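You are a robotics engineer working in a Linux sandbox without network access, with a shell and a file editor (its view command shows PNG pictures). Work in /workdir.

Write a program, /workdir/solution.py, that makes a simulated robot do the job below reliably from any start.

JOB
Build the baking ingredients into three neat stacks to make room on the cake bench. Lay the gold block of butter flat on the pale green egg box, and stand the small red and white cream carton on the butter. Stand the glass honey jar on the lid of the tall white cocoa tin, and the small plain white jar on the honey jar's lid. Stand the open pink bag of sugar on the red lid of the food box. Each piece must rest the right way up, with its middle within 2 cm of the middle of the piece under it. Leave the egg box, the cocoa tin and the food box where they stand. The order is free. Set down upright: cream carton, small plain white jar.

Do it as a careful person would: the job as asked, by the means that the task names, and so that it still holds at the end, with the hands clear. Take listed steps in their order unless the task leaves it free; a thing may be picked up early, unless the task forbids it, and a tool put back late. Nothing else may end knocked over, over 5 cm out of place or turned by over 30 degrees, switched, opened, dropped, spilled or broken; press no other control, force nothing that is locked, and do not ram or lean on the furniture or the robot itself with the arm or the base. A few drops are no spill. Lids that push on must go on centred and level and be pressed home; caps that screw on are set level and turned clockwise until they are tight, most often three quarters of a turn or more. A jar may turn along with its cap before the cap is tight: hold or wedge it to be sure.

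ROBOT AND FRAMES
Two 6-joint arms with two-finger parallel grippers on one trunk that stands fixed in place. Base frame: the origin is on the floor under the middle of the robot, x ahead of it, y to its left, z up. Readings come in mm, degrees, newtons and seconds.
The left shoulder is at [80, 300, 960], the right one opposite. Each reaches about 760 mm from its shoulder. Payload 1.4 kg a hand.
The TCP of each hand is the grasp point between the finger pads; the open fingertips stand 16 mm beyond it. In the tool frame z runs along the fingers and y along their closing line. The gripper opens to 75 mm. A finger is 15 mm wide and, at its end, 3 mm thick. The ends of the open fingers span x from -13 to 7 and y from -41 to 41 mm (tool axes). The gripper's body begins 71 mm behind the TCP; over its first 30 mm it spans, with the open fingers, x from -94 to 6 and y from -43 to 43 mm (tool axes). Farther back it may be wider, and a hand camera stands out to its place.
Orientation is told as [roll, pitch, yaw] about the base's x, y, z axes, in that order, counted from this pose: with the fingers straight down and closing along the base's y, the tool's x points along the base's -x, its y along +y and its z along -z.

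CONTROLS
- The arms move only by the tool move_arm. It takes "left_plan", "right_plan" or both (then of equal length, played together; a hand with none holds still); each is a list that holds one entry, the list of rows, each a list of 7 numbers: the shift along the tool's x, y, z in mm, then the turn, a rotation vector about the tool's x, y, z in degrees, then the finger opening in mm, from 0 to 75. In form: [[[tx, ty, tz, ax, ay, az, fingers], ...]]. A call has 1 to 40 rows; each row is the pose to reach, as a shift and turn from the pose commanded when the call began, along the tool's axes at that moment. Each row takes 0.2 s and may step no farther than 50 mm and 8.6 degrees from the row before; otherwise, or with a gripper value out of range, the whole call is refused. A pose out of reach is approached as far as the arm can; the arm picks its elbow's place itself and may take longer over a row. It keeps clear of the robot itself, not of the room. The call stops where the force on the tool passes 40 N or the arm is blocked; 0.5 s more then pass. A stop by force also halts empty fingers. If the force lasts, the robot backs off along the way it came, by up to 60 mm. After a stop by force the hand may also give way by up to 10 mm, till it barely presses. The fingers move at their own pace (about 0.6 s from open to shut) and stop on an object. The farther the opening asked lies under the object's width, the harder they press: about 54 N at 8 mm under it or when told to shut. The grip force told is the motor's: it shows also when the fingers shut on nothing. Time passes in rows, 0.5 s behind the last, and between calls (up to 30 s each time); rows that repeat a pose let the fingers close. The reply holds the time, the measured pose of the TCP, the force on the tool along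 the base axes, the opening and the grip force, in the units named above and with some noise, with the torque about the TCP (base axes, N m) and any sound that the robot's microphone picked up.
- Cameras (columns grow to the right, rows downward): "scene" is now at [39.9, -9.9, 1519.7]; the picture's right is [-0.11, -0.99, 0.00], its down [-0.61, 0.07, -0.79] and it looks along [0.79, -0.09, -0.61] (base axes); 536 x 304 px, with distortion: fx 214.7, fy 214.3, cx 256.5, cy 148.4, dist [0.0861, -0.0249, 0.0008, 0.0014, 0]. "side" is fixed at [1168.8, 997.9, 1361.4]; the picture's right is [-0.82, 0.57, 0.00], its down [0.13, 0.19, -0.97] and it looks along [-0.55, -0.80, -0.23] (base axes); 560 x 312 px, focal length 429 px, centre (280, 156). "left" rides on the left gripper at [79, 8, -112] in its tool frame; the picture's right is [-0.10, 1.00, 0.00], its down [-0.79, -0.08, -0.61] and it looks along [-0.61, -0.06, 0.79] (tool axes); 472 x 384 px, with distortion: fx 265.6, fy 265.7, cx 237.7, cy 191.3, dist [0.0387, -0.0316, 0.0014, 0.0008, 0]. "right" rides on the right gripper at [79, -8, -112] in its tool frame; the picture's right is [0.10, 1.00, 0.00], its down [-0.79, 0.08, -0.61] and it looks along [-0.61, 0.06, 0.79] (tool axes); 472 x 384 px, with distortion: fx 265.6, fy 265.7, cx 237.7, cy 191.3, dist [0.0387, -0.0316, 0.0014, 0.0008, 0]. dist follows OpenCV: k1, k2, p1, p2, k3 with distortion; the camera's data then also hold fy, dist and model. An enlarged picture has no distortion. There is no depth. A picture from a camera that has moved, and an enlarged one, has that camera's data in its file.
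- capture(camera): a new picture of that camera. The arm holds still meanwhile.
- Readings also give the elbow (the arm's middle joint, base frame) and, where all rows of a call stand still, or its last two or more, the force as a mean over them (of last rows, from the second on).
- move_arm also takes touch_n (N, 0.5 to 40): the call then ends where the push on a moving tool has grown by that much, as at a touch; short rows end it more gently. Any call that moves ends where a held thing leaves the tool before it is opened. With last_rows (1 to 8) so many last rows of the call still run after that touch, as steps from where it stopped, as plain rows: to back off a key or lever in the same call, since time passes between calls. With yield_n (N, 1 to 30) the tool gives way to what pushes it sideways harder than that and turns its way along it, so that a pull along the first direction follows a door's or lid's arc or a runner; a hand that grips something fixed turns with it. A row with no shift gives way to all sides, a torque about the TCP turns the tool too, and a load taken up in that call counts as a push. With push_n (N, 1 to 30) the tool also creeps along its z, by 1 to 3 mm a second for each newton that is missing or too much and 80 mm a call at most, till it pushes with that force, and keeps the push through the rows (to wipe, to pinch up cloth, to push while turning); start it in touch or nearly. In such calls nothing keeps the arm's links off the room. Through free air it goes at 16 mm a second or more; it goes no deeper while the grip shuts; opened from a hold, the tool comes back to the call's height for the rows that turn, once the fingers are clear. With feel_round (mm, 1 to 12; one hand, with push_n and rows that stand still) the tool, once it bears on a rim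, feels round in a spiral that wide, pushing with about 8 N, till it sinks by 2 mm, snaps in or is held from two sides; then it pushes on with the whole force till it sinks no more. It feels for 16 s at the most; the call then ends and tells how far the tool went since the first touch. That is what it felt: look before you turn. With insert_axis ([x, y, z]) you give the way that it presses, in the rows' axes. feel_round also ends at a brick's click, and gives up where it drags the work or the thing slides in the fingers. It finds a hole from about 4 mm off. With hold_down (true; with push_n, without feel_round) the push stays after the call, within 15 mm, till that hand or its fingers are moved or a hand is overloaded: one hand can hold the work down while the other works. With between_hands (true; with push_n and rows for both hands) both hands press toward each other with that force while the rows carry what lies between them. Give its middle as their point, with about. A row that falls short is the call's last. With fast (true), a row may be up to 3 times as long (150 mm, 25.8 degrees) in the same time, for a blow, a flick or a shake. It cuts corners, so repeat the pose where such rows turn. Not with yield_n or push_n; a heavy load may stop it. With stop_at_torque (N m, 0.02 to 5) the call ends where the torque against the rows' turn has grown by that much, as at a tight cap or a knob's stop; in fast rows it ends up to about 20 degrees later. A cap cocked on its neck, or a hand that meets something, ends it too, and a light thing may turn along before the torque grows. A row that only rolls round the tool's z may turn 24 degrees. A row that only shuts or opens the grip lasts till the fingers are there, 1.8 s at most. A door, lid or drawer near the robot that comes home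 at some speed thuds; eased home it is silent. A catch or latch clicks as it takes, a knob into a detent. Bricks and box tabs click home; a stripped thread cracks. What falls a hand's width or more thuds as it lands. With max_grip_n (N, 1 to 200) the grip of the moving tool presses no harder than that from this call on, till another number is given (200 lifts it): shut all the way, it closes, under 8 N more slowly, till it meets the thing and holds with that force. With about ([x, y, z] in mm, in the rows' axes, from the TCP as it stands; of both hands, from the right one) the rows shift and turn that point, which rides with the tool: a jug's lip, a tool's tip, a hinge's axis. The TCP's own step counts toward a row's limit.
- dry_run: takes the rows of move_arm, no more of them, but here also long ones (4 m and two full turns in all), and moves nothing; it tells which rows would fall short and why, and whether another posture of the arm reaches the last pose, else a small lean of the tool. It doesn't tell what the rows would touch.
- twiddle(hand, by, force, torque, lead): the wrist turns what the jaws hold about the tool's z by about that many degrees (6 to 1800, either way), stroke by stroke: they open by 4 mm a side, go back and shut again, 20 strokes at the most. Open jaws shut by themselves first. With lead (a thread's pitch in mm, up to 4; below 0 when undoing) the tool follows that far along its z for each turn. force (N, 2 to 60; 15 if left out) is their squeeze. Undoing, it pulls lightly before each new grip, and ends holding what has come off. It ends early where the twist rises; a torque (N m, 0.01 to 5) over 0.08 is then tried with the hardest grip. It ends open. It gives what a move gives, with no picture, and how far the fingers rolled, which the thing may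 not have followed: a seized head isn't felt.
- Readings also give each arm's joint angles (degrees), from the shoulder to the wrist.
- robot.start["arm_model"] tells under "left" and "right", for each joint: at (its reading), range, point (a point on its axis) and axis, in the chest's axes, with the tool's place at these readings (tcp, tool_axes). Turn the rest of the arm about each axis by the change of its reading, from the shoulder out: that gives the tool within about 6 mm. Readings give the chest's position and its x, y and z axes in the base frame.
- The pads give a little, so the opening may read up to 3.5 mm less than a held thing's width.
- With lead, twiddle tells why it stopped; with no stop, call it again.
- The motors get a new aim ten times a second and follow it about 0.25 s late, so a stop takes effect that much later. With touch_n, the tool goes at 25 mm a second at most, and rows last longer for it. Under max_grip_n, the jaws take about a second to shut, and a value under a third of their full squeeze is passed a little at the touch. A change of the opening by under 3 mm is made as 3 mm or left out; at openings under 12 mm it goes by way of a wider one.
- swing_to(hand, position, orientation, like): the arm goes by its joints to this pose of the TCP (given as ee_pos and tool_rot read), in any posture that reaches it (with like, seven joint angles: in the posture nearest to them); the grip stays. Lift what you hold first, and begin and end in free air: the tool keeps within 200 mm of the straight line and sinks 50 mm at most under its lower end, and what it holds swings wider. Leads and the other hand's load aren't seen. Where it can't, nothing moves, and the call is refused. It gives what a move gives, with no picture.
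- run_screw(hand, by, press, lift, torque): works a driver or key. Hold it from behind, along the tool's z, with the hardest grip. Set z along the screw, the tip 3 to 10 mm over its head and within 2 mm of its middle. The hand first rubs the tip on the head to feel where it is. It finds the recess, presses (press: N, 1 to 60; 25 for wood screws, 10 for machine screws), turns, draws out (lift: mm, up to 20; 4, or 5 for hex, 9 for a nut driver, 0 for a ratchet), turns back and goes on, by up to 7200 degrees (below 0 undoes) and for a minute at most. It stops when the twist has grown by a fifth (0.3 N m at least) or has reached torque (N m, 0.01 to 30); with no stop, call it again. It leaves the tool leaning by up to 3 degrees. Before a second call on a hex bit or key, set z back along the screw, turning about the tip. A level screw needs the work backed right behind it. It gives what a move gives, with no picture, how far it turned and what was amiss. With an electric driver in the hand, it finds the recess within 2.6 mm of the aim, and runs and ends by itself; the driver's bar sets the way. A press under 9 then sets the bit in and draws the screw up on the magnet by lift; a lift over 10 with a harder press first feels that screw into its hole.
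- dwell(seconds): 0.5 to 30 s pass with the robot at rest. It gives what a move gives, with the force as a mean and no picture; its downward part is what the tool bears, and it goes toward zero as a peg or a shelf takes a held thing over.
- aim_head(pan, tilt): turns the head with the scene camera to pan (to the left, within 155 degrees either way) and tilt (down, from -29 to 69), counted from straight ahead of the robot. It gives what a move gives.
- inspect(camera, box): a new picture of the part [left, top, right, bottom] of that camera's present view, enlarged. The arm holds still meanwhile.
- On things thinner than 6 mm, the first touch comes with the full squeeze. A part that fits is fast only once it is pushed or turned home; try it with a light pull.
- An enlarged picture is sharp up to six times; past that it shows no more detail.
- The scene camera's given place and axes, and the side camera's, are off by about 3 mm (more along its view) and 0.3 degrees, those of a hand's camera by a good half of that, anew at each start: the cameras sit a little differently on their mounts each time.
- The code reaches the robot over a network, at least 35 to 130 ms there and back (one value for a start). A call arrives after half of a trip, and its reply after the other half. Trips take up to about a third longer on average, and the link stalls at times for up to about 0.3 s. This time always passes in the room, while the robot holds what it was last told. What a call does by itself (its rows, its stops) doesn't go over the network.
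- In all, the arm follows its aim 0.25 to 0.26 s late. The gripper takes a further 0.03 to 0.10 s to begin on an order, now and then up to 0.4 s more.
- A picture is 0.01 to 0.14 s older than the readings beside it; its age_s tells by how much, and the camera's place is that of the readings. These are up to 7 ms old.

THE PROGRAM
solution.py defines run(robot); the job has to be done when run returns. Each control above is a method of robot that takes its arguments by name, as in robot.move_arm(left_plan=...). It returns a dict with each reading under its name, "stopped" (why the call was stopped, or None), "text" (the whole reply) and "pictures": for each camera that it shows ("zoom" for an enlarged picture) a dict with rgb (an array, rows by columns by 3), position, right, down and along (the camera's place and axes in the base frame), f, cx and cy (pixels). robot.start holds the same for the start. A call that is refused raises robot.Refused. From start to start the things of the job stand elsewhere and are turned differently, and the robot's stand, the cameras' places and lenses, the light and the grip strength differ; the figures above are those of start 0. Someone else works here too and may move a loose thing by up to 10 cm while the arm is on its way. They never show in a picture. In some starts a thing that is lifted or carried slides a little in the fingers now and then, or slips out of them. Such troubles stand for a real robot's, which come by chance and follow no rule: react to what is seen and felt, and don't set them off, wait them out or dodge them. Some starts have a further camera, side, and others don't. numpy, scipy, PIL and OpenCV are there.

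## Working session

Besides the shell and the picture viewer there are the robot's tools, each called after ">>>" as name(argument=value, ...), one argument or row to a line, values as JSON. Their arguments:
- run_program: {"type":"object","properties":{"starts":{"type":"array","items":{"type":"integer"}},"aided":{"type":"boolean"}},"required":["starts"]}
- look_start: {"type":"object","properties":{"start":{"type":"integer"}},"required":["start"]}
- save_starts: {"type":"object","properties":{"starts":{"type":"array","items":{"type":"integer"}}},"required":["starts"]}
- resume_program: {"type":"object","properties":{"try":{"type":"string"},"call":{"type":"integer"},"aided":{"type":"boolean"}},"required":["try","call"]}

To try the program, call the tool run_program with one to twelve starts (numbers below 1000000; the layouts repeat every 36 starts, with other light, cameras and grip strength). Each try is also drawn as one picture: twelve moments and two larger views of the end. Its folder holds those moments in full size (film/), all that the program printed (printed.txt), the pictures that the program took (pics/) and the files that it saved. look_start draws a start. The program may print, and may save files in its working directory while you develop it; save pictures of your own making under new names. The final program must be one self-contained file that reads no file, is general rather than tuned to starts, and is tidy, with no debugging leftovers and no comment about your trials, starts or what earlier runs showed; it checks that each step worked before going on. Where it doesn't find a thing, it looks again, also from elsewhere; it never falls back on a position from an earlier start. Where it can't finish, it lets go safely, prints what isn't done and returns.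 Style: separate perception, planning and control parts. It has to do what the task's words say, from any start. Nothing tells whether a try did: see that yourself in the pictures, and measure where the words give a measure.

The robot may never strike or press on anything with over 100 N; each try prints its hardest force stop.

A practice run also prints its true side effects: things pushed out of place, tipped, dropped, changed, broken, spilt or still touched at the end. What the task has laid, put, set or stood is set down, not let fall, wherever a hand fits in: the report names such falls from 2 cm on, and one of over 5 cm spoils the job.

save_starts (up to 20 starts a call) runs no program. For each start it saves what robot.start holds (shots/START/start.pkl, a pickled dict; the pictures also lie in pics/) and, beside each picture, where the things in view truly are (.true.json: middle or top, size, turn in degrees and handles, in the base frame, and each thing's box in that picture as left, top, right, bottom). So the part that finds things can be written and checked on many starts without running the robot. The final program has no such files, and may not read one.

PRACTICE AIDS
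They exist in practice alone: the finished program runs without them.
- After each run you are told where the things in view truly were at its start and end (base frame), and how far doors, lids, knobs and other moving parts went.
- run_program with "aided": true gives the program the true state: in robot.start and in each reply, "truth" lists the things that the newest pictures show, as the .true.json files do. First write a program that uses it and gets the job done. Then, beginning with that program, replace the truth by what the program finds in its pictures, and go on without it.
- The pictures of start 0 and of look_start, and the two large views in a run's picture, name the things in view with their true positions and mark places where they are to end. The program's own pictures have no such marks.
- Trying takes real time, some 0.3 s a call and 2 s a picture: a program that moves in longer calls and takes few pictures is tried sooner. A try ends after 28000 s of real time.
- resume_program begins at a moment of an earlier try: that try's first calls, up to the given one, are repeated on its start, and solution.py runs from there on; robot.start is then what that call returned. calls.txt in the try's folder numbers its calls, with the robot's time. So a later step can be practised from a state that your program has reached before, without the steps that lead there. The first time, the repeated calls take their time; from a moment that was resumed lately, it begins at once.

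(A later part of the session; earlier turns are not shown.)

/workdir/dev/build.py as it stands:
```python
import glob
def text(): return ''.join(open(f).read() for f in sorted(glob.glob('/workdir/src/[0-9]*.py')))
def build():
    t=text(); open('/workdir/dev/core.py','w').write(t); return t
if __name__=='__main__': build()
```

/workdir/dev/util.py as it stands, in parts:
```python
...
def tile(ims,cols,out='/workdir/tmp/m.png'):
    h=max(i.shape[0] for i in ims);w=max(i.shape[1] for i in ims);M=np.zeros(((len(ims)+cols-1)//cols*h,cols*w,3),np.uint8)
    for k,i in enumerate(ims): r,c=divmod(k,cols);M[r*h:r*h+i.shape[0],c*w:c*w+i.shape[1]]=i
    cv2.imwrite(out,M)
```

>>> run_program(
  starts=[0,1,2,3,4,5,6,7,8,9,10,11],
)

```text
start 0: the program ran to its end; ended at 104 s after 56 calls; force stops 0; side effects: none; picture: runs/008_start0/film.png
truly, at the start (base frame, mm): butter pack middle [515.0, 21.0, 930.0], turned 0.0 degrees; egg box middle [551.0, 128.0, 945.0], turned 0.0 degrees; light cream carton middle [563.0, 272.0, 976.0], turned 133.0 degrees; honey jar middle [541.0, -211.0, 958.0], turned -40.0 degrees; lid middle [677.0, -300.0, 1030.0], turned 132.0 degrees; small jar middle [580.0, -330.0, 943.0], turned -90.0 degrees; lid middle [541.0, -211.0, 1002.0], turned -40.0 degrees; bag of sugar middle [526.0, -85.0, 979.0], turned 0.0 degrees; lid middle [710.0, -90.0, 969.0], turned -90.0 degrees; jar lid middle [580.0, -330.0, 973.0], turned -90.0 degrees; cocoa tin middle [677.0, -300.0, 973.0], turned 132.0 degrees; lid middle [563.0, 272.0, 1041.0], turned 133.0 degrees; top tool unit drawer middle [712.0, -335.0, 780.0], slid to 0.0 (shut 0.0, open 475.0); food box middle [710.0, -90.0, 940.0], turned -90.0 degrees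; second tool unit drawer middle [712.0, -335.0, 636.0], slid to 0.0 (shut 0.0, open 475.0); left tin cupboard door middle [514.0, 414.0, 511.0], turned to 0.0 degrees (shut 0.0, open 108.0)
truly, at the end (base frame, mm): butter pack middle [515.0, 21.0, 930.0], turned 0.0 degrees; egg box middle [551.0, 128.0, 945.0], turned 0.0 degrees; light cream carton middle [563.0, 272.0, 976.0], turned 133.0 degrees; honey jar middle [541.0, -211.0, 958.0], turned -40.0 degrees; lid middle [677.0, -300.0, 1030.0], turned 132.0 degrees; small jar middle [580.0, -330.0, 943.0], turned -90.0 degrees; lid middle [541.0, -211.0, 1002.0], turned -40.0 degrees; bag of sugar middle [526.0, -85.0, 979.0], turned 0.0 degrees; lid middle [710.0, -90.0, 969.0], turned -90.0 degrees
truly, parts that move: top tool unit drawer slides from 0 (shut) to 475 (open) mm: 0 at the start, 0 to 0 on the way, 0 at the end; second tool unit drawer slides from 0 (shut) to 475 (open) mm: 0 at the start, 0 to 0 on the way, 0 at the end; left tin cupboard door turns from 0 (shut) to 108 (open) degrees: 0 at the start, 0 to 0 on the way, 0 at the end; turntable plate turns from 0 (shut) to 360 (open) degrees: 0 at the start, 0 to 0 on the way, 0 at the end

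start 1: the program ran to its end; ended at 105 s after 57 calls; force stops 0; side effects: none; picture: runs/008_start1/film.png
truly, at the start (base frame, mm): butter pack middle [494.0, 47.0, 930.0], turned 0.0 degrees; egg box middle [538.0, 161.0, 945.0], turned -176.0 degrees; light cream carton middle [452.0, 273.0, 976.0], turned -109.0 degrees; honey jar middle [424.0, -159.0, 958.0], turned -133.0 degrees; lid middle [573.0, -355.0, 1030.0], turned 156.0 degrees; small jar middle [480.0, -280.0, 943.0], turned -90.0 degrees; lid middle [424.0, -159.0, 1002.0], turned -133.0 degrees; bag of sugar middle [442.0, -57.0, 979.0], turned 0.0 degrees; lid middle [610.0, -40.0, 969.0], turned -90.0 degrees; jar lid middle [480.0, -280.0, 973.0], turned -90.0 degrees; lid middle [452.0, 273.0, 1041.0], turned -109.0 degrees; cocoa tin middle [573.0, -355.0, 973.0], turned 156.0 degrees; top tool unit drawer middle [612.0, -285.0, 780.0], slid to 0.0 (shut 0.0, open 475.0); second tool unit drawer middle [612.0, -285.0, 636.0], slid to 0.0 (shut 0.0, open 475.0); left tin cupboard door middle [414.0, 464.0, 511.0], turned to 0.0 degrees (shut 0.0, open 108.0); food box middle [610.0, -40.0, 940.0], turned -90.0 degrees
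truly, at the end (base frame, mm): butter pack middle [494.0, 47.0, 930.0], turned 0.0 degrees; egg box middle [538.0, 161.0, 945.0], turned -176.0 degrees; light cream carton middle [452.0, 273.0, 976.0], turned -109.0 degrees; honey jar middle [424.0, -159.0, 958.0], turned -133.0 degrees; lid middle [573.0, -355.0, 1030.0], turned 156.0 degrees; small jar middle [480.0, -280.0, 943.0], turned -90.0 degrees; lid middle [424.0, -159.0, 1002.0], turned -133.0 degrees; bag of sugar middle [442.0, -57.0, 979.0], turned 0.0 degrees; lid middle [610.0, -40.0, 969.0], turned -90.0 degrees; lid middle [452.0, 273.0, 1041.0], turned -109.0 degrees; jar lid middle [480.0, -280.0, 973.0], turned -90.0 degrees
truly, parts that move: top tool unit drawer slides from 0 (shut) to 475 (open) mm: 0 at the start, 0 to 0 on the way, 0 at the end; second tool unit drawer slides from 0 (shut) to 475 (open) mm: 0 at the start, 0 to 0 on the way, 0 at the end; left tin cupboard door turns from 0 (shut) to 108 (open) degrees: 0 at the start, 0 to 0 on the way, 0 at the end; turntable plate turns from 0 (shut) to 360 (open) degrees: 0 at the start, 0 to 0 on the way, 0 at the end

start 2: the program ran to its end; ended at 105 s after 54 calls; force stops 0; side effects: none; picture: runs/008_start2/film.png
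truly, at the start (base frame, mm): butter pack middle [494.0, 49.0, 930.0], turned 0.0 degrees; egg box middle [630.0, 174.0, 945.0], turned -82.0 degrees; light cream carton middle [465.0, 150.0, 976.0], turned -44.0 degrees; honey jar middle [454.0, -152.0, 958.0], turned -96.0 degrees; lid middle [615.0, -240.0, 1030.0], turned 173.0 degrees; small jar middle [530.0, -330.0, 943.0], turned -90.0 degrees; lid middle [454.0, -152.0, 1002.0], turned -96.0 degrees; bag of sugar middle [551.0, -85.0, 979.0], turned 0.0 degrees; lid middle [660.0, -90.0, 969.0], turned -90.0 degrees; jar lid middle [530.0, -330.0, 973.0], turned -90.0 degrees; lid middle [465.0, 150.0, 1041.0], turned -44.0 degrees; cocoa tin middle [615.0, -240.0, 973.0], turned 173.0 degrees; top tool unit drawer middle [662.0, -335.0, 780.0], slid to 0.0 (shut 0.0, open 475.0); food box middle [660.0, -90.0, 940.0], turned -90.0 degrees; left tin cupboard door middle [464.0, 414.0, 511.0], turned to 0.0 degrees (shut 0.0, open 108.0); second tool unit drawer middle [662.0, -335.0, 636.0], slid to 0.0 (shut 0.0, open 475.0)
truly, at the end (base frame, mm): butter pack middle [494.0, 49.0, 930.0], turned 0.0 degrees; egg box middle [630.0, 174.0, 945.0], turned -82.0 degrees; light cream carton middle [465.0, 150.0, 976.0], turned -44.0 degrees; honey jar middle [454.0, -152.0, 958.0], turned -96.0 degrees; lid middle [615.0, -240.0, 1030.0], turned 173.0 degrees; small jar middle [530.0, -330.0, 943.0], turned -90.0 degrees; lid middle [454.0, -152.0, 1002.0], turned -96.0 degrees; bag of sugar middle [551.0, -85.0, 979.0], turned 0.0 degrees; lid middle [660.0, -90.0, 969.0], turned -90.0 degrees; jar lid middle [530.0, -330.0, 973.0], turned -90.0 degrees
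truly, parts that move: top tool unit drawer slides from 0 (shut) to 475 (open) mm: 0 at the start, 0 to 0 on the way, 0 at the end; left tin cupboard door turns from 0 (shut) to 108 (open) degrees: 0 at the start, 0 to 0 on the way, 0 at the end; second tool unit drawer slides from 0 (shut) to 475 (open) mm: 0 at the start, 0 to 0 on the way, 0 at the end; turntable plate turns from 0 (shut) to 360 (open) degrees: 0 at the start, 0 to 0 on the way, 0 at the end

start 3: the program ran to its end; ended at 110 s after 58 calls; force stops 0; side effects: none; picture: runs/008_start3/film.png
truly, at the start (base frame, mm): butter pack middle [472.0, 62.0, 930.0], turned 0.0 degrees; egg box middle [585.0, 187.0, 945.0], turned -91.0 degrees; light cream carton middle [477.0, 161.0, 976.0], turned -39.0 degrees; honey jar middle [492.0, -154.0, 958.0], turned -124.0 degrees; lid middle [614.0, -197.0, 1030.0], turned -178.0 degrees; small jar middle [530.0, -280.0, 943.0], turned -90.0 degrees; lid middle [492.0, -154.0, 1002.0], turned -124.0 degrees; bag of sugar middle [479.0, -25.0, 979.0], turned 0.0 degrees; lid middle [660.0, -40.0, 969.0], turned -90.0 degrees; jar lid middle [530.0, -280.0, 973.0], turned -90.0 degrees; lid middle [477.0, 161.0, 1041.0], turned -39.0 degrees; cocoa tin middle [614.0, -197.0, 973.0], turned -178.0 degrees; top tool unit drawer middle [662.0, -285.0, 780.0], slid to 0.0 (shut 0.0, open 475.0); second tool unit drawer middle [662.0, -285.0, 636.0], slid to 0.0 (shut 0.0, open 475.0); right tin cupboard door middle [464.0, 166.0, 511.0], turned to 0.0 degrees (shut 0.0, open 108.0); food box middle [660.0, -40.0, 940.0], turned -90.0 degrees
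truly, at the end (base frame, mm): butter pack middle [472.0, 62.0, 930.0], turned 0.0 degrees; egg box middle [585.0, 187.0, 945.0], turned -91.0 degrees; light cream carton middle [477.0, 161.0, 976.0], turned -39.0 degrees; honey jar middle [492.0, -154.0, 958.0], turned -124.0 degrees; lid middle [614.0, -197.0, 1030.0], turned -178.0 degrees; small jar middle [530.0, -280.0, 943.0], turned -90.0 degrees; lid middle [492.0, -154.0, 1002.0], turned -124.0 degrees; bag of sugar middle [479.0, -25.0, 979.0], turned 0.0 degrees; lid middle [660.0, -40.0, 969.0], turned -90.0 degrees
truly, parts that move: top tool unit drawer slides from 0 (shut) to 475 (open) mm: 0 at the start, 0 to 0 on the way, 0 at the end; second tool unit drawer slides from 0 (shut) to 475 (open) mm: 0 at the start, 0 to 0 on the way, 0 at the end; right tin cupboard door turns from 0 (shut) to 108 (open) degrees: 0 at the start, 0 to 0 on the way, 0 at the end; turntable plate turns from 0 (shut) to 360 (open) degrees: 0 at the start, 0 to 0 on the way, 0 at the end

start 4: the program ran to its end; ended at 108 s after 57 calls; force stops 0; side effects: none; picture: runs/008_start4/film.png
truly, at the start (base frame, mm): butter pack middle [414.0, 31.0, 930.0], turned 0.0 degrees; egg box middle [593.0, 184.0, 945.0], turned 88.0 degrees; light cream carton middle [469.0, 164.0, 976.0], turned 1.0 degrees; honey jar middle [472.0, -175.0, 958.0], turned 88.0 degrees; lid middle [574.0, -221.0, 1030.0], turned -166.0 degrees; small jar middle [480.0, -280.0, 943.0], turned -90.0 degrees; lid middle [472.0, -175.0, 1002.0], turned 88.0 degrees; bag of sugar middle [494.0, -73.0, 979.0], turned 0.0 degrees; lid middle [610.0, -40.0, 969.0], turned -90.0 degrees; jar lid middle [480.0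, -280.0, 973.0], turned -90.0 degrees; lid middle [469.0, 164.0, 1041.0], turned 1.0 degrees; cocoa tin middle [574.0, -221.0, 973.0], turned -166.0 degrees; top tool unit drawer middle [612.0, -285.0, 780.0], slid to 0.0 (shut 0.0, open 475.0); second tool unit drawer middle [612.0, -285.0, 636.0], slid to 0.0 (shut 0.0, open 475.0); food box middle [610.0, -40.0, 940.0], turned -90.0 degrees; right tin cupboard door middle [414.0, 166.0, 511.0], turned to 0.0 degrees (shut 0.0, open 108.0)
truly, at the end (base frame, mm): butter pack middle [414.0, 31.0, 930.0], turned 0.0 degrees; egg box middle [593.0, 184.0, 945.0], turned 88.0 degrees; light cream carton middle [469.0, 164.0, 976.0], turned 1.0 degrees; honey jar middle [472.0, -175.0, 958.0], turned 88.0 degrees; lid middle [574.0, -221.0, 1030.0], turned -166.0 degrees; small jar middle [480.0, -280.0, 943.0], turned -90.0 degrees; lid middle [472.0, -175.0, 1002.0], turned 88.0 degrees; bag of sugar middle [494.0, -73.0, 979.0], turned 0.0 degrees; lid middle [610.0, -40.0, 969.0], turned -90.0 degrees; jar lid middle [480.0, -280.0, 973.0], turned -90.0 degrees
truly, parts that move: top tool unit drawer slides from 0 (shut) to 475 (open) mm: 0 at the start, 0 to 0 on the way, 0 at the end; second tool unit drawer slides from 0 (shut) to 475 (open) mm: 0 at the start, 0 to 0 on the way, 0 at the end; right tin cupboard door turns from 0 (shut) to 108 (open) degrees: 0 at the start, 0 to 0 on the way, 0 at the end; turntable plate turns from 0 (shut) to 360 (open) degrees: 0 at the start, 0 to 0 on the way, 0 at the end

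start 5: the program ran to its end; ended at 103 s after 55 calls; force stops 0; side effects: none; picture: runs/008_start5/film.png
truly, at the start (base frame, mm): butter pack middle [505.0, 24.0, 930.0], turned 0.0 degrees; egg box middle [635.0, 135.0, 945.0], turned -81.0 degrees; light cream carton middle [518.0, 219.0, 976.0], turned 123.0 degrees; honey jar middle [534.0, -218.0, 958.0], turned 8.0 degrees; lid middle [652.0, -257.0, 1030.0], turned 19.0 degrees; small jar middle [530.0, -330.0, 943.0], turned -90.0 degrees; lid middle [534.0, -218.0, 1002.0], turned 8.0 degrees; bag of sugar middle [527.0, -98.0, 979.0], turned 0.0 degrees; lid middle [660.0, -90.0, 969.0], turned -90.0 degrees; jar lid middle [530.0, -330.0, 973.0], turned -90.0 degrees; lid middle [518.0, 219.0, 1041.0], turned 123.0 degrees; cocoa tin middle [652.0, -257.0, 973.0], turned 19.0 degrees; top tool unit drawer middle [662.0, -335.0, 780.0], slid to 0.0 (shut 0.0, open 475.0); food box middle [660.0, -90.0, 940.0], turned -90.0 degrees; left tin cupboard door middle [464.0, 414.0, 511.0], turned to 0.0 degrees (shut 0.0, open 108.0); second tool unit drawer middle [662.0, -335.0, 636.0], slid to 0.0 (shut 0.0, open 475.0)
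truly, at the end (base frame, mm): butter pack middle [505.0, 24.0, 930.0], turned 0.0 degrees; egg box middle [635.0, 135.0, 945.0], turned -81.0 degrees; light cream carton middle [518.0, 219.0, 976.0], turned 123.0 degrees; honey jar middle [534.0, -218.0, 958.0], turned 8.0 degrees; lid middle [652.0, -257.0, 1030.0], turned 19.0 degrees; small jar middle [530.0, -330.0, 943.0], turned -90.0 degrees; lid middle [534.0, -218.0, 1002.0], turned 8.0 degrees; bag of sugar middle [527.0, -98.0, 979.0], turned 0.0 degrees; lid middle [660.0, -90.0, 969.0], turned -90.0 degrees; jar lid middle [530.0, -330.0, 973.0], turned -90.0 degrees
truly, parts that move: top tool unit drawer slides from 0 (shut) to 475 (open) mm: 0 at the start, 0 to 0 on the way, 0 at the end; left tin cupboard door turns from 0 (shut) to 108 (open) degrees: 0 at the start, 0 to 0 on the way, 0 at the end; second tool unit drawer slides from 0 (shut) to 475 (open) mm: 0 at the start, 0 to 0 on the way, 0 at the end; turntable plate turns from 0 (shut) to 360 (open) degrees: 0 at the start, 0 to 0 on the way, 0 at the end

start 6: the program ran to its end; ended at 103 s after 56 calls; force stops 0; side effects: none; picture: runs/008_start6/film.png
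truly, at the start (base frame, mm): butter pack middle [513.0, 207.0, 930.0], turned 0.0 degrees; egg box middle [670.0, 284.0, 945.0], turned -109.0 degrees; light cream carton middle [509.0, 289.0, 976.0], turned -90.0 degrees; honey jar middle [519.0, -114.0, 958.0], turned 31.0 degrees; lid middle [684.0, -135.0, 1030.0], turned 80.0 degrees; small jar middle [580.0, -230.0, 943.0], turned -90.0 degrees; lid middle [519.0, -114.0, 1002.0], turned 31.0 degrees; bag of sugar middle [595.0, -16.0, 979.0], turned 0.0 degrees; lid middle [710.0, 10.0, 969.0], turned -90.0 degrees; jar lid middle [580.0, -230.0, 973.0], turned -90.0 degrees; lid middle [509.0, 289.0, 1041.0], turned -90.0 degrees; top tool unit drawer middle [712.0, -235.0, 780.0], slid to 0.0 (shut 0.0, open 475.0); cocoa tin middle [684.0, -135.0, 973.0], turned 80.0 degrees; second tool unit drawer middle [712.0, -235.0, 636.0], slid to 0.0 (shut 0.0, open 475.0); right tin cupboard door middle [514.0, 216.0, 511.0], turned to 0.0 degrees (shut 0.0, open 108.0); food box middle [710.0, 10.0, 940.0], turned -90.0 degrees
truly, at the end (base frame, mm): butter pack middle [513.0, 207.0, 930.0], turned 0.0 degrees; egg box middle [670.0, 284.0, 945.0], turned -109.0 degrees; light cream carton middle [509.0, 289.0, 976.0], turned -90.0 degrees; honey jar middle [519.0, -114.0, 958.0], turned 31.0 degrees; lid middle [684.0, -135.0, 1030.0], turned 80.0 degrees; small jar middle [580.0, -230.0, 943.0], turned -90.0 degrees; lid middle [519.0, -114.0, 1002.0], turned 31.0 degrees; bag of sugar middle [595.0, -16.0, 979.0], turned 0.0 degrees; lid middle [710.0, 10.0, 969.0], turned -90.0 degrees; lid middle [509.0, 289.0, 1041.0], turned -90.0 degrees
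truly, parts that move: top tool unit drawer slides from 0 (shut) to 475 (open) mm: 0 at the start, 0 to 0 on the way, 0 at the end; second tool unit drawer slides from 0 (shut) to 475 (open) mm: 0 at the start, 0 to 0 on the way, 0 at the end; right tin cupboard door turns from 0 (shut) to 108 (open) degrees: 0 at the start, 0 to 0 on the way, 0 at the end; turntable plate turns from 0 (shut) to 360 (open) degrees: 0 at the start, 0 to 0 on the way, 0 at the end

start 7: the program ran to its end; ended at 104 s after 52 calls; force stops 0; side effects: none; picture: runs/008_start7/film.png
truly, at the start (base frame, mm): butter pack middle [421.0, 38.0, 930.0], turned 0.0 degrees; egg box middle [590.0, 164.0, 945.0], turned -101.0 degrees; light cream carton middle [413.0, 140.0, 976.0], turned -122.0 degrees; honey jar middle [408.0, -165.0, 958.0], turned -109.0 degrees; lid middle [596.0, -232.0, 1030.0], turned 79.0 degrees; small jar middle [480.0, -280.0, 943.0], turned -90.0 degrees; lid middle [408.0, -165.0, 1002.0], turned -109.0 degrees; bag of sugar middle [444.0, -71.0, 979.0], turned 0.0 degrees; lid middle [610.0, -40.0, 969.0], turned -90.0 degrees; jar lid middle [480.0, -280.0, 973.0], turned -90.0 degrees; lid middle [413.0, 140.0, 1041.0], turned -122.0 degrees; cocoa tin middle [596.0, -232.0, 973.0], turned 79.0 degrees; top tool unit drawer middle [612.0, -285.0, 780.0], slid to 0.0 (shut 0.0, open 475.0); second tool unit drawer middle [612.0, -285.0, 636.0], slid to 0.0 (shut 0.0, open 475.0); food box middle [610.0, -40.0, 940.0], turned -90.0 degrees; right tin cupboard door middle [414.0, 166.0, 511.0], turned to 0.0 degrees (shut 0.0, open 108.0)
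truly, at the end (base frame, mm): butter pack middle [421.0, 38.0, 930.0], turned 0.0 degrees; egg box middle [590.0, 164.0, 945.0], turned -101.0 degrees; light cream carton middle [413.0, 140.0, 976.0], turned -122.0 degrees; honey jar middle [408.0, -165.0, 958.0], turned -109.0 degrees; lid middle [596.0, -232.0, 1030.0], turned 79.0 degrees; small jar middle [480.0, -280.0, 943.0], turned -90.0 degrees; lid middle [408.0, -165.0, 1002.0], turned -109.0 degrees; bag of sugar middle [444.0, -71.0, 979.0], turned 0.0 degrees; lid middle [610.0, -40.0, 969.0], turned -90.0 degrees; jar lid middle [480.0, -280.0, 973.0], turned -90.0 degrees
truly, parts that move: top tool unit drawer slides from 0 (shut) to 475 (open) mm: 0 at the start, 0 to 0 on the way, 0 at the end; second tool unit drawer slides from 0 (shut) to 475 (open) mm: 0 at the start, 0 to 0 on the way, 0 at the end; right tin cupboard door turns from 0 (shut) to 108 (open) degrees: 0 at the start, 0 to 0 on the way, 0 at the end; turntable plate turns from 0 (shut) to 360 (open) degrees: -0.4 at the start, -0.4 to -0.4 on the way, -0.4 at the end

start 8: the program ran to its end; ended at 103 s after 55 calls; force stops 0; side effects: none; picture: runs/008_start8/film.png
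truly, at the start (base frame, mm): butter pack middle [467.0, 22.0, 930.0], turned 0.0 degrees; egg box middle [620.0, 160.0, 945.0], turned -90.0 degrees; light cream carton middle [503.0, 256.0, 976.0], turned -19.0 degrees; honey jar middle [481.0, -178.0, 958.0], turned 6.0 degrees; lid middle [643.0, -266.0, 1030.0], turned 165.0 degrees; small jar middle [530.0, -280.0, 943.0], turned -90.0 degrees; lid middle [481.0, -178.0, 1002.0], turned 6.0 degrees; bag of sugar middle [507.0, -56.0, 979.0], turned 0.0 degrees; lid middle [660.0, -40.0, 969.0], turned -90.0 degrees; jar lid middle [530.0, -280.0, 973.0], turned -90.0 degrees; lid middle [503.0, 256.0, 1041.0], turned -20.0 degrees; cocoa tin middle [643.0, -266.0, 973.0], turned 165.0 degrees; top tool unit drawer middle [662.0, -285.0, 780.0], slid to 0.0 (shut 0.0, open 475.0); right tin cupboard door middle [464.0, 166.0, 511.0], turned to 0.0 degrees (shut 0.0, open 108.0); second tool unit drawer middle [662.0, -285.0, 636.0], slid to 0.0 (shut 0.0, open 475.0); left tin cupboard door middle [464.0, 464.0, 511.0], turned to 0.0 degrees (shut 0.0, open 108.0)
truly, at the end (base frame, mm): butter pack middle [467.0, 22.0, 930.0], turned 0.0 degrees; egg box middle [620.0, 160.0, 945.0], turned -90.0 degrees; light cream carton middle [503.0, 256.0, 976.0], turned -19.0 degrees; honey jar middle [481.0, -178.0, 958.0], turned 6.0 degrees; lid middle [643.0, -266.0, 1030.0], turned 165.0 degrees; small jar middle [530.0, -280.0, 943.0], turned -90.0 degrees; lid middle [481.0, -178.0, 1002.0], turned 6.0 degrees; bag of sugar middle [507.0, -56.0, 979.0], turned 0.0 degrees; lid middle [660.0, -40.0, 969.0], turned -90.0 degrees
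truly, parts that move: top tool unit drawer slides from 0 (shut) to 475 (open) mm: 0 at the start, 0 to 0 on the way, 0 at the end; right tin cupboard door turns from 0 (shut) to 108 (open) degrees: 0 at the start, 0 to 0 on the way, 0 at the end; second tool unit drawer slides from 0 (shut) to 475 (open) mm: 0 at the start, 0 to 0 on the way, 0 at the end; left tin cupboard door turns from 0 (shut) to 108 (open) degrees: 0 at the start, 0 to 0 on the way, 0 at the end; turntable plate turns from 0 (shut) to 360 (open) degrees: 0 at the start, 0 to 0 on the way, 0 at the end

start 9: the program ran to its end; ended at 106 s after 57 calls; force stops 0; side effects: none; picture: runs/008_start9/film.png
truly, at the start (base frame, mm): butter pack middle [530.0, 142.0, 930.0], turned 0.0 degrees; egg box middle [677.0, 257.0, 945.0], turned -92.0 degrees; light cream carton middle [530.0, 268.0, 976.0], turned 139.0 degrees; honey jar middle [560.0, -130.0, 958.0], turned -90.0 degrees; lid middle [680.0, -214.0, 1030.0], turned -94.0 degrees; lid middle [560.0, -130.0, 1002.0], turned -90.0 degrees; bag of sugar middle [597.0, -46.0, 979.0], turned 0.0 degrees; lid middle [710.0, 10.0, 969.0], turned -90.0 degrees; jar lid middle [580.0, -230.0, 973.0], turned -90.0 degrees; lid middle [530.0, 268.0, 1041.0], turned 139.0 degrees; cocoa tin middle [680.0, -214.0, 973.0], turned -94.0 degrees; top tool unit drawer middle [712.0, -235.0, 780.0], slid to 0.0 (shut 0.0, open 475.0); second tool unit drawer middle [712.0, -235.0, 636.0], slid to 0.0 (shut 0.0, open 475.0); right tin cupboard door middle [514.0, 216.0, 511.0], turned to 0.0 degrees (shut 0.0, open 108.0); food box middle [710.0, 10.0, 940.0], turned -90.0 degrees
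truly, at the end (base frame, mm): butter pack middle [530.0, 142.0, 930.0], turned 0.0 degrees; egg box middle [677.0, 257.0, 945.0], turned -92.0 degrees; light cream carton middle [530.0, 268.0, 976.0], turned 139.0 degrees; honey jar middle [560.0, -130.0, 958.0], turned -90.0 degrees; lid middle [680.0, -214.0, 1030.0], turned -94.0 degrees; lid middle [560.0, -130.0, 1002.0], turned -90.0 degrees; bag of sugar middle [597.0, -46.0, 979.0], turned 0.0 degrees; lid middle [710.0, 10.0, 969.0], turned -90.0 degrees
truly, parts that move: top tool unit drawer slides from 0 (shut) to 475 (open) mm: 0 at the start, 0 to 0 on the way, 0 at the end; second tool unit drawer slides from 0 (shut) to 475 (open) mm: 0 at the start, 0 to 0 on the way, 0 at the end; right tin cupboard door turns from 0 (shut) to 108 (open) degrees: 0 at the start, 0 to 0 on the way, 0 at the end; turntable plate turns from 0 (shut) to 360 (open) degrees: 0 at the start, 0 to 0 on the way, 0 at the end

start 10: the program ran to its end; ended at 105 s after 55 calls; force stops 0; side effects: none; picture: runs/008_start10/film.png
truly, at the start (base frame, mm): butter pack middle [470.0, 99.0, 930.0], turned 0.0 degrees; egg box middle [632.0, 228.0, 945.0], turned 81.0 degrees; light cream carton middle [497.0, 281.0, 976.0], turned 48.0 degrees; honey jar middle [538.0, -148.0, 958.0], turned 172.0 degrees; lid middle [665.0, -167.0, 1030.0], turned -162.0 degrees; small jar middle [530.0, -230.0, 943.0], turned -90.0 degrees; lid middle [538.0, -148.0, 1002.0], turned 172.0 degrees; bag of sugar middle [527.0, -64.0, 979.0], turned 0.0 degrees; lid middle [660.0, 10.0, 969.0], turned -90.0 degrees; lid middle [497.0, 281.0, 1041.0], turned 48.0 degrees; jar lid middle [530.0,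 -230.0, 973.0], turned -90.0 degrees; top tool unit drawer middle [662.0, -235.0, 780.0], slid to 0.0 (shut 0.0, open 475.0); cocoa tin middle [665.0, -167.0, 973.0], turned -162.0 degrees; right tin cupboard door middle [464.0, 216.0, 511.0], turned to 0.0 degrees (shut 0.0, open 108.0); second tool unit drawer middle [662.0, -235.0, 636.0], slid to 0.0 (shut 0.0, open 475.0)
truly, at the end (base frame, mm): butter pack middle [470.0, 99.0, 930.0], turned 0.0 degrees; egg box middle [632.0, 228.0, 945.0], turned 81.0 degrees; light cream carton middle [497.0, 281.0, 976.0], turned 48.0 degrees; honey jar middle [538.0, -148.0, 958.0], turned 172.0 degrees; lid middle [665.0, -167.0, 1030.0], turned -162.0 degrees; small jar middle [530.0, -230.0, 943.0], turned -90.0 degrees; lid middle [538.0, -148.0, 1002.0], turned 172.0 degrees; bag of sugar middle [527.0, -64.0, 979.0], turned 0.0 degrees; lid middle [660.0, 10.0, 969.0], turned -90.0 degrees; lid middle [497.0, 281.0, 1041.0], turned 48.0 degrees
truly, parts that move: top tool unit drawer slides from 0 (shut) to 475 (open) mm: 0 at the start, 0 to 0 on the way, 0 at the end; right tin cupboard door turns from 0 (shut) to 108 (open) degrees: 0 at the start, 0 to 0 on the way, 0 at the end; second tool unit drawer slides from 0 (shut) to 475 (open) mm: 0 at the start, 0 to 0 on the way, 0 at the end; turntable plate turns from 0 (shut) to 360 (open) degrees: 0 at the start, 0 to 0 on the way, 0 at the end

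start 11: the program ran to its end; ended at 105 s after 58 calls; force stops 0; side effects: none; picture: runs/008_start11/film.png
truly, at the start (base frame, mm): butter pack middle [568.0, 35.0, 930.0], turned 0.0 degrees; egg box middle [639.0, 284.0, 945.0], turned -47.0 degrees; light cream carton middle [521.0, 133.0, 976.0], turned -106.0 degrees; honey jar middle [548.0, -163.0, 958.0], turned 137.0 degrees; lid middle [677.0, -337.0, 1030.0], turned 36.0 degrees; small jar middle [580.0, -280.0, 943.0], turned -90.0 degrees; lid middle [548.0, -163.0, 1002.0], turned 137.0 degrees; bag of sugar middle [555.0, -49.0, 979.0], turned 0.0 degrees; lid middle [710.0, -40.0, 969.0], turned -90.0 degrees; jar lid middle [580.0, -280.0, 973.0], turned -90.0 degrees; lid middle [521.0, 133.0, 1041.0], turned -106.0 degrees; cocoa tin middle [677.0, -337.0, 973.0], turned 36.0 degrees; top tool unit drawer middle [712.0, -285.0, 780.0], slid to 0.0 (shut 0.0, open 475.0); second tool unit drawer middle [712.0, -285.0, 636.0], slid to 0.0 (shut 0.0, open 475.0); food box middle [710.0, -40.0, 940.0], turned -90.0 degrees; right tin cupboard door middle [514.0, 166.0, 511.0], turned to 0.0 degrees (shut 0.0, open 108.0)
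truly, at the end (base frame, mm): butter pack middle [568.0, 35.0, 930.0], turned 0.0 degrees; egg box middle [639.0, 284.0, 945.0], turned -47.0 degrees; light cream carton middle [521.0, 133.0, 976.0], turned -106.0 degrees; honey jar middle [548.0, -163.0, 958.0], turned 137.0 degrees; lid middle [677.0, -337.0, 1030.0], turned 36.0 degrees; small jar middle [580.0, -280.0, 943.0], turned -90.0 degrees; lid middle [548.0, -163.0, 1002.0], turned 137.0 degrees; bag of sugar middle [555.0, -49.0, 979.0], turned 0.0 degrees; lid middle [710.0, -40.0, 969.0], turned -90.0 degrees
truly, parts that move: top tool unit drawer slides from 0 (shut) to 475 (open) mm: 0 at the start, 0 to 0 on the way, 0 at the end; second tool unit drawer slides from 0 (shut) to 475 (open) mm: 0 at the start, 0 to 0 on the way, 0 at the end; right tin cupboard door turns from 0 (shut) to 108 (open) degrees: 0 at the start, 0 to 0 on the way, 0 at the end; turntable plate turns from 0 (shut) to 360 (open) degrees: 0 at the start, 0 to 0 on the way, 0 at the end
```

```bash
cd /workdir; for i in 0 1 2 3 4 5 6 7 8 9 10 11; do echo $i; cat runs/008_start$i/log.txt | sed -n '2,6p'; done | cut -c1-190; python3 - <<'E'
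import sys; sys.path.insert(0,'dev')
from util import *
ims=[]
for n in range(12):
    d=pickle.load(open(f'/workdir/runs/008_start{n}/data.pkl','rb'));im=d['pano'][0][...,::-1];s=min(660/im.shape[1],420/im.shape[0])
    ims.append(cv2.resize(im,None,fx=s,fy=s,interpolation=cv2.INTER_AREA))
tile(ims,3)
E
```

```text
0
231.92193460464478 16.559869331
[(95, 0.26), (112, 0.37), (81, 0.21), (195, 0.51), (172, 0.41), (143, 0.27), (88, 0.32), (98, 0.43), (73, 0.8), (84, 0.51), (220, 0.44), (150, 0.48), (328, 0.47), (223, 0.35)]
[ 0.01 -3.01 -9.69 -0.3   0.03 -0.07]
[ 0.61  0.05  0.82 -1.81  1.55 -0.76 -8.02  0.95  7.48 -1.79 -1.09 -0.7  -0.12 -0.06  0.02 -0.38]
[ 0.52  0.25  0.39  0.01  1.5  -1.41 -1.39 -0.61  6.32  1.93 -2.01 -3.41 -0.07  0.   -0.09 -0.1 ]
1
232.87001729011536 15.674237503
[(94, 0.38), (64, 0.66), (159, 0.12), (98, 0.72), (176, 0.27), (104, 0.27), (37, 0.47), (141, 0.33), (99, 0.6), (95, 0.42), (305, 0.39), (270, 0.35), (288, 0.45), (124, 0.37)]
[ 0.6  -0.81 -8.57  0.3   0.   -0.15]
[ 0.12  0.09  0.56 -0.71  0.58 -0.35 -7.12  3.21  7.75 -1.77 -1.97 -0.62 -0.06  0.05  0.11 -0.15]
[-0.32 -0.15  1.15 -1.73 -1.99 -2.15 -7.34 -2.    7.84 -0.37 -1.37  1.4  -0.02 -0.04 -0.03 -0.16]
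2
230.87410235404968 15.631158308
[(143, 0.44), (46, 0.45), (145, 0.24), (147, 0.56), (151, 0.27), (130, 0.24), (57, 0.31), (108, 0.3), (104, 0.78), (36, 0.71), (176, 0.5), (165, 0.5), (95, 0.42), (40, 0.33)]
[ -0.72   0.73 -14.07   0.02   0.06  -0.41]
[ 0.92  0.18  0.44  0.79  3.3  -3.44  2.25  5.15  6.46 -2.42 -4.18  0.84 -0.17  0.04  0.15  0.06]
[ 0.33  0.11  0.67 -0.65  0.52  3.34 -3.29  3.92  7.43  1.31 -3.19 -3.35 -0.14 -0.19 -0.17 -0.39]
3
244.0734145641327 16.999304917
[(133, 0.4), (21, 0.99), (68, 0.23), (174, 0.52), (170, 0.46), (156, 0.28), (72, 0.38), (173, 0.51), (116, 0.52), (44, 0.48), (232, 0.36), (176, 0.39), (452, 0.34), (286, 0.38)]
[-0.14 -1.88 -7.46 -0.57  0.18 -0.05]
[  0.35  -0.67  -1.35  -1.95   0.79  -0.29 -15.79   3.16  -6.74  -0.9   -0.95   2.85  -0.18   0.06   0.08   0.11]
[ 0.45  0.48  0.45  2.64  0.88 -0.7   6.28 -3.43  8.67  1.81 -4.87 -3.48 -0.24 -0.09 -0.13  0.14]
4
237.95812320709229 16.08101426
[(142, 0.34), (121, 0.29), (189, 0.19), (142, 0.48), (160, 0.26), (136, 0.22), (53, 0.47), (158, 0.32), (117, 0.64), (65, 0.51), (242, 0.39), (247, 0.41), (350, 0.52), (193, 0.37)]
[ 0.15 -0.91 -7.07 -0.17 -0.38 -0.27]
[ 1.14 -0.17  0.47 -0.63  4.24 -2.55 -4.61 -0.58  3.88 -1.09 -3.23 -1.91 -0.47  0.01  0.06 -0.18]
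[-0.   -0.14  0.61 -1.26 -0.94  0.34 -3.58  0.46  4.51  0.87 -2.44  2.72 -0.12 -0.17 -0.18 -0.22]
5
233.96442437171936 14.26725236
[(155, 0.64), (101, 0.36), (160, 0.28), (133, 0.62), (137, 0.33), (91, 0.29), (16, 0.99), (107, 0.31), (109, 0.68), (42, 0.69), (205, 0.37), (170, 0.41), (295, 0.46), (200, 0.36)]
[ 0.76 -0.88 -5.33  0.29  0.22  0.16]
[ -0.34   0.63   0.49  -3.57  -1.     1.66 -12.12   2.14  11.44  -2.71  -3.04  -0.13  -0.17  -0.     0.1   -0.02]
[  0.11   0.17   0.07  -2.81   0.71  -0.29 -11.85  -2.52   5.71  -0.13  -2.86   1.05  -0.02  -0.12  -0.1   -0.23]
6
221.53197956085205 15.490815281
[(121, 0.61), (33, 0.51), (104, 0.32), (212, 0.53), (169, 0.43), (122, 0.26), (79, 0.33), (171, 0.29), (119, 0.56), (11, 1.66), (359, 0.61), (130, 0.7), (410, 0.22), (280, 0.17)]
[ 0.25 -3.12 -9.98 -0.56 -0.17  0.08]
[-0.09  0.43  0.99  1.09 -1.18  0.38  0.69  6.37 10.11 -1.59 -3.   -2.88 -0.24  0.1   0.11 -0.26]
[ -0.2   -0.1    1.22  -2.46  -0.96   3.06 -15.18  -5.09  11.31   2.11  -2.48  -0.04   0.    -0.16  -0.16  -0.37]
7
233.18498945236206 16.045098013
[(129, 0.41), (48, 0.56), (189, 0.35), (125, 0.59), (148, 0.32), (111, 0.36), (39, 0.59), (42, 0.29), (19, 1.87), (146, 0.3), (92, 0.27), (183, 0.29), (38, 0.24), (0, 0)]
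[ 0.89  1.68 -8.5   0.55 -0.14  0.11]
[ -0.14   0.21   1.63  -2.18   0.12   1.67 -10.29  10.17  15.32  -1.68  -4.57   2.76  -0.39   0.17   0.14  -0.4 ]
[  0.25   0.62  -0.74  -3.44   0.73   2.38 -16.21   0.41   6.47   0.31  -2.12  -1.86   0.04  -0.07  -0.04   0.07]
8
218.06263422966003 14.966027174
[(148, 0.43), (145, 0.44), (142, 0.26), (156, 0.56), (144, 0.26), (129, 0.23), (59, 0.39), (118, 0.37), (111, 0.5), (48, 0.47), (270, 0.35), (233, 0.31), (346, 0.38), (214, 0.29)]
[  0.12  -0.72 -11.9   -0.07   0.04  -0.08]
[ 0.25 -0.04  0.58 -0.58  0.17 -2.06 -8.54  1.32  4.58 -0.76 -1.74  3.54 -0.21  0.12  0.13 -0.04]
[-0.04  0.38  0.9   3.79 -0.22 -1.55  9.23 -0.64  5.09  1.71 -2.13 -1.32 -0.14 -0.05 -0.1   0.06]
9
232.13088154792786 15.106811441
[(108, 0.47), (120, 0.3), (116, 0.31), (192, 0.5), (164, 0.38), (112, 0.27), (76, 0.32), (147, 0.25), (72, 0.73), (44, 0.54), (233, 0.33), (127, 0.31), (142, 0.51), (65, 0.5)]
[  0.25  -0.62 -24.95  -0.4    0.05  -0.04]
[ 0.41  0.24  1.   -2.75  1.45  3.94 -7.98  4.33 13.4  -2.75 -3.43  1.89 -0.09  0.13  0.16 -0.27]
[ 0.4   0.14  1.3  -2.58  1.6  -2.   -5.85 -1.92 14.26  0.45 -3.6  -2.56 -0.13 -0.03 -0.05 -0.4 ]
10
233.31017804145813 15.827615819
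[(130, 0.37), (148, 0.29), (143, 0.24), (175, 0.59), (209, 0.37), (115, 0.21), (71, 0.35), (193, 0.35), (64, 0.81), (50, 0.45), (286, 0.4), (186, 0.39), (362, 0.51), (226, 0.38)]
[  1.27  -1.09 -12.01   0.23   0.04  -0.08]
[ 0.3   0.03  0.74  0.19  0.59  0.8   1.5   3.56  6.77 -0.1  -1.62 -1.56 -0.17  0.02  0.01 -0.18]
[ 0.25  0.03  1.52 -2.13  1.8  -1.67 -7.05  3.19 11.13  1.47 -2.38  0.94 -0.01 -0.13 -0.16 -0.34]
11
224.74223732948303 15.5597139
[(113, 0.4), (88, 0.22), (104, 0.27), (154, 0.6), (173, 0.32), (88, 0.36), (47, 0.25), (113, 0.41), (101, 0.45), (23, 0.57), (293, 0.34), (191, 0.34), (271, 0.4), (168, 0.37)]
[ 0.46  1.07 -9.53  0.02 -0.29  0.02]
[ 0.24  0.19  0.93  1.35  0.51  0.9   0.35  6.44  7.98 -2.26 -2.69 -2.02 -0.08 -0.06  0.02 -0.22]
[ 0.45  0.08  0.61  3.    0.13 -2.34  7.67  0.22  2.65 -0.08 -2.32 -2.78 -0.17 -0.11 -0.11 -0.12]
```

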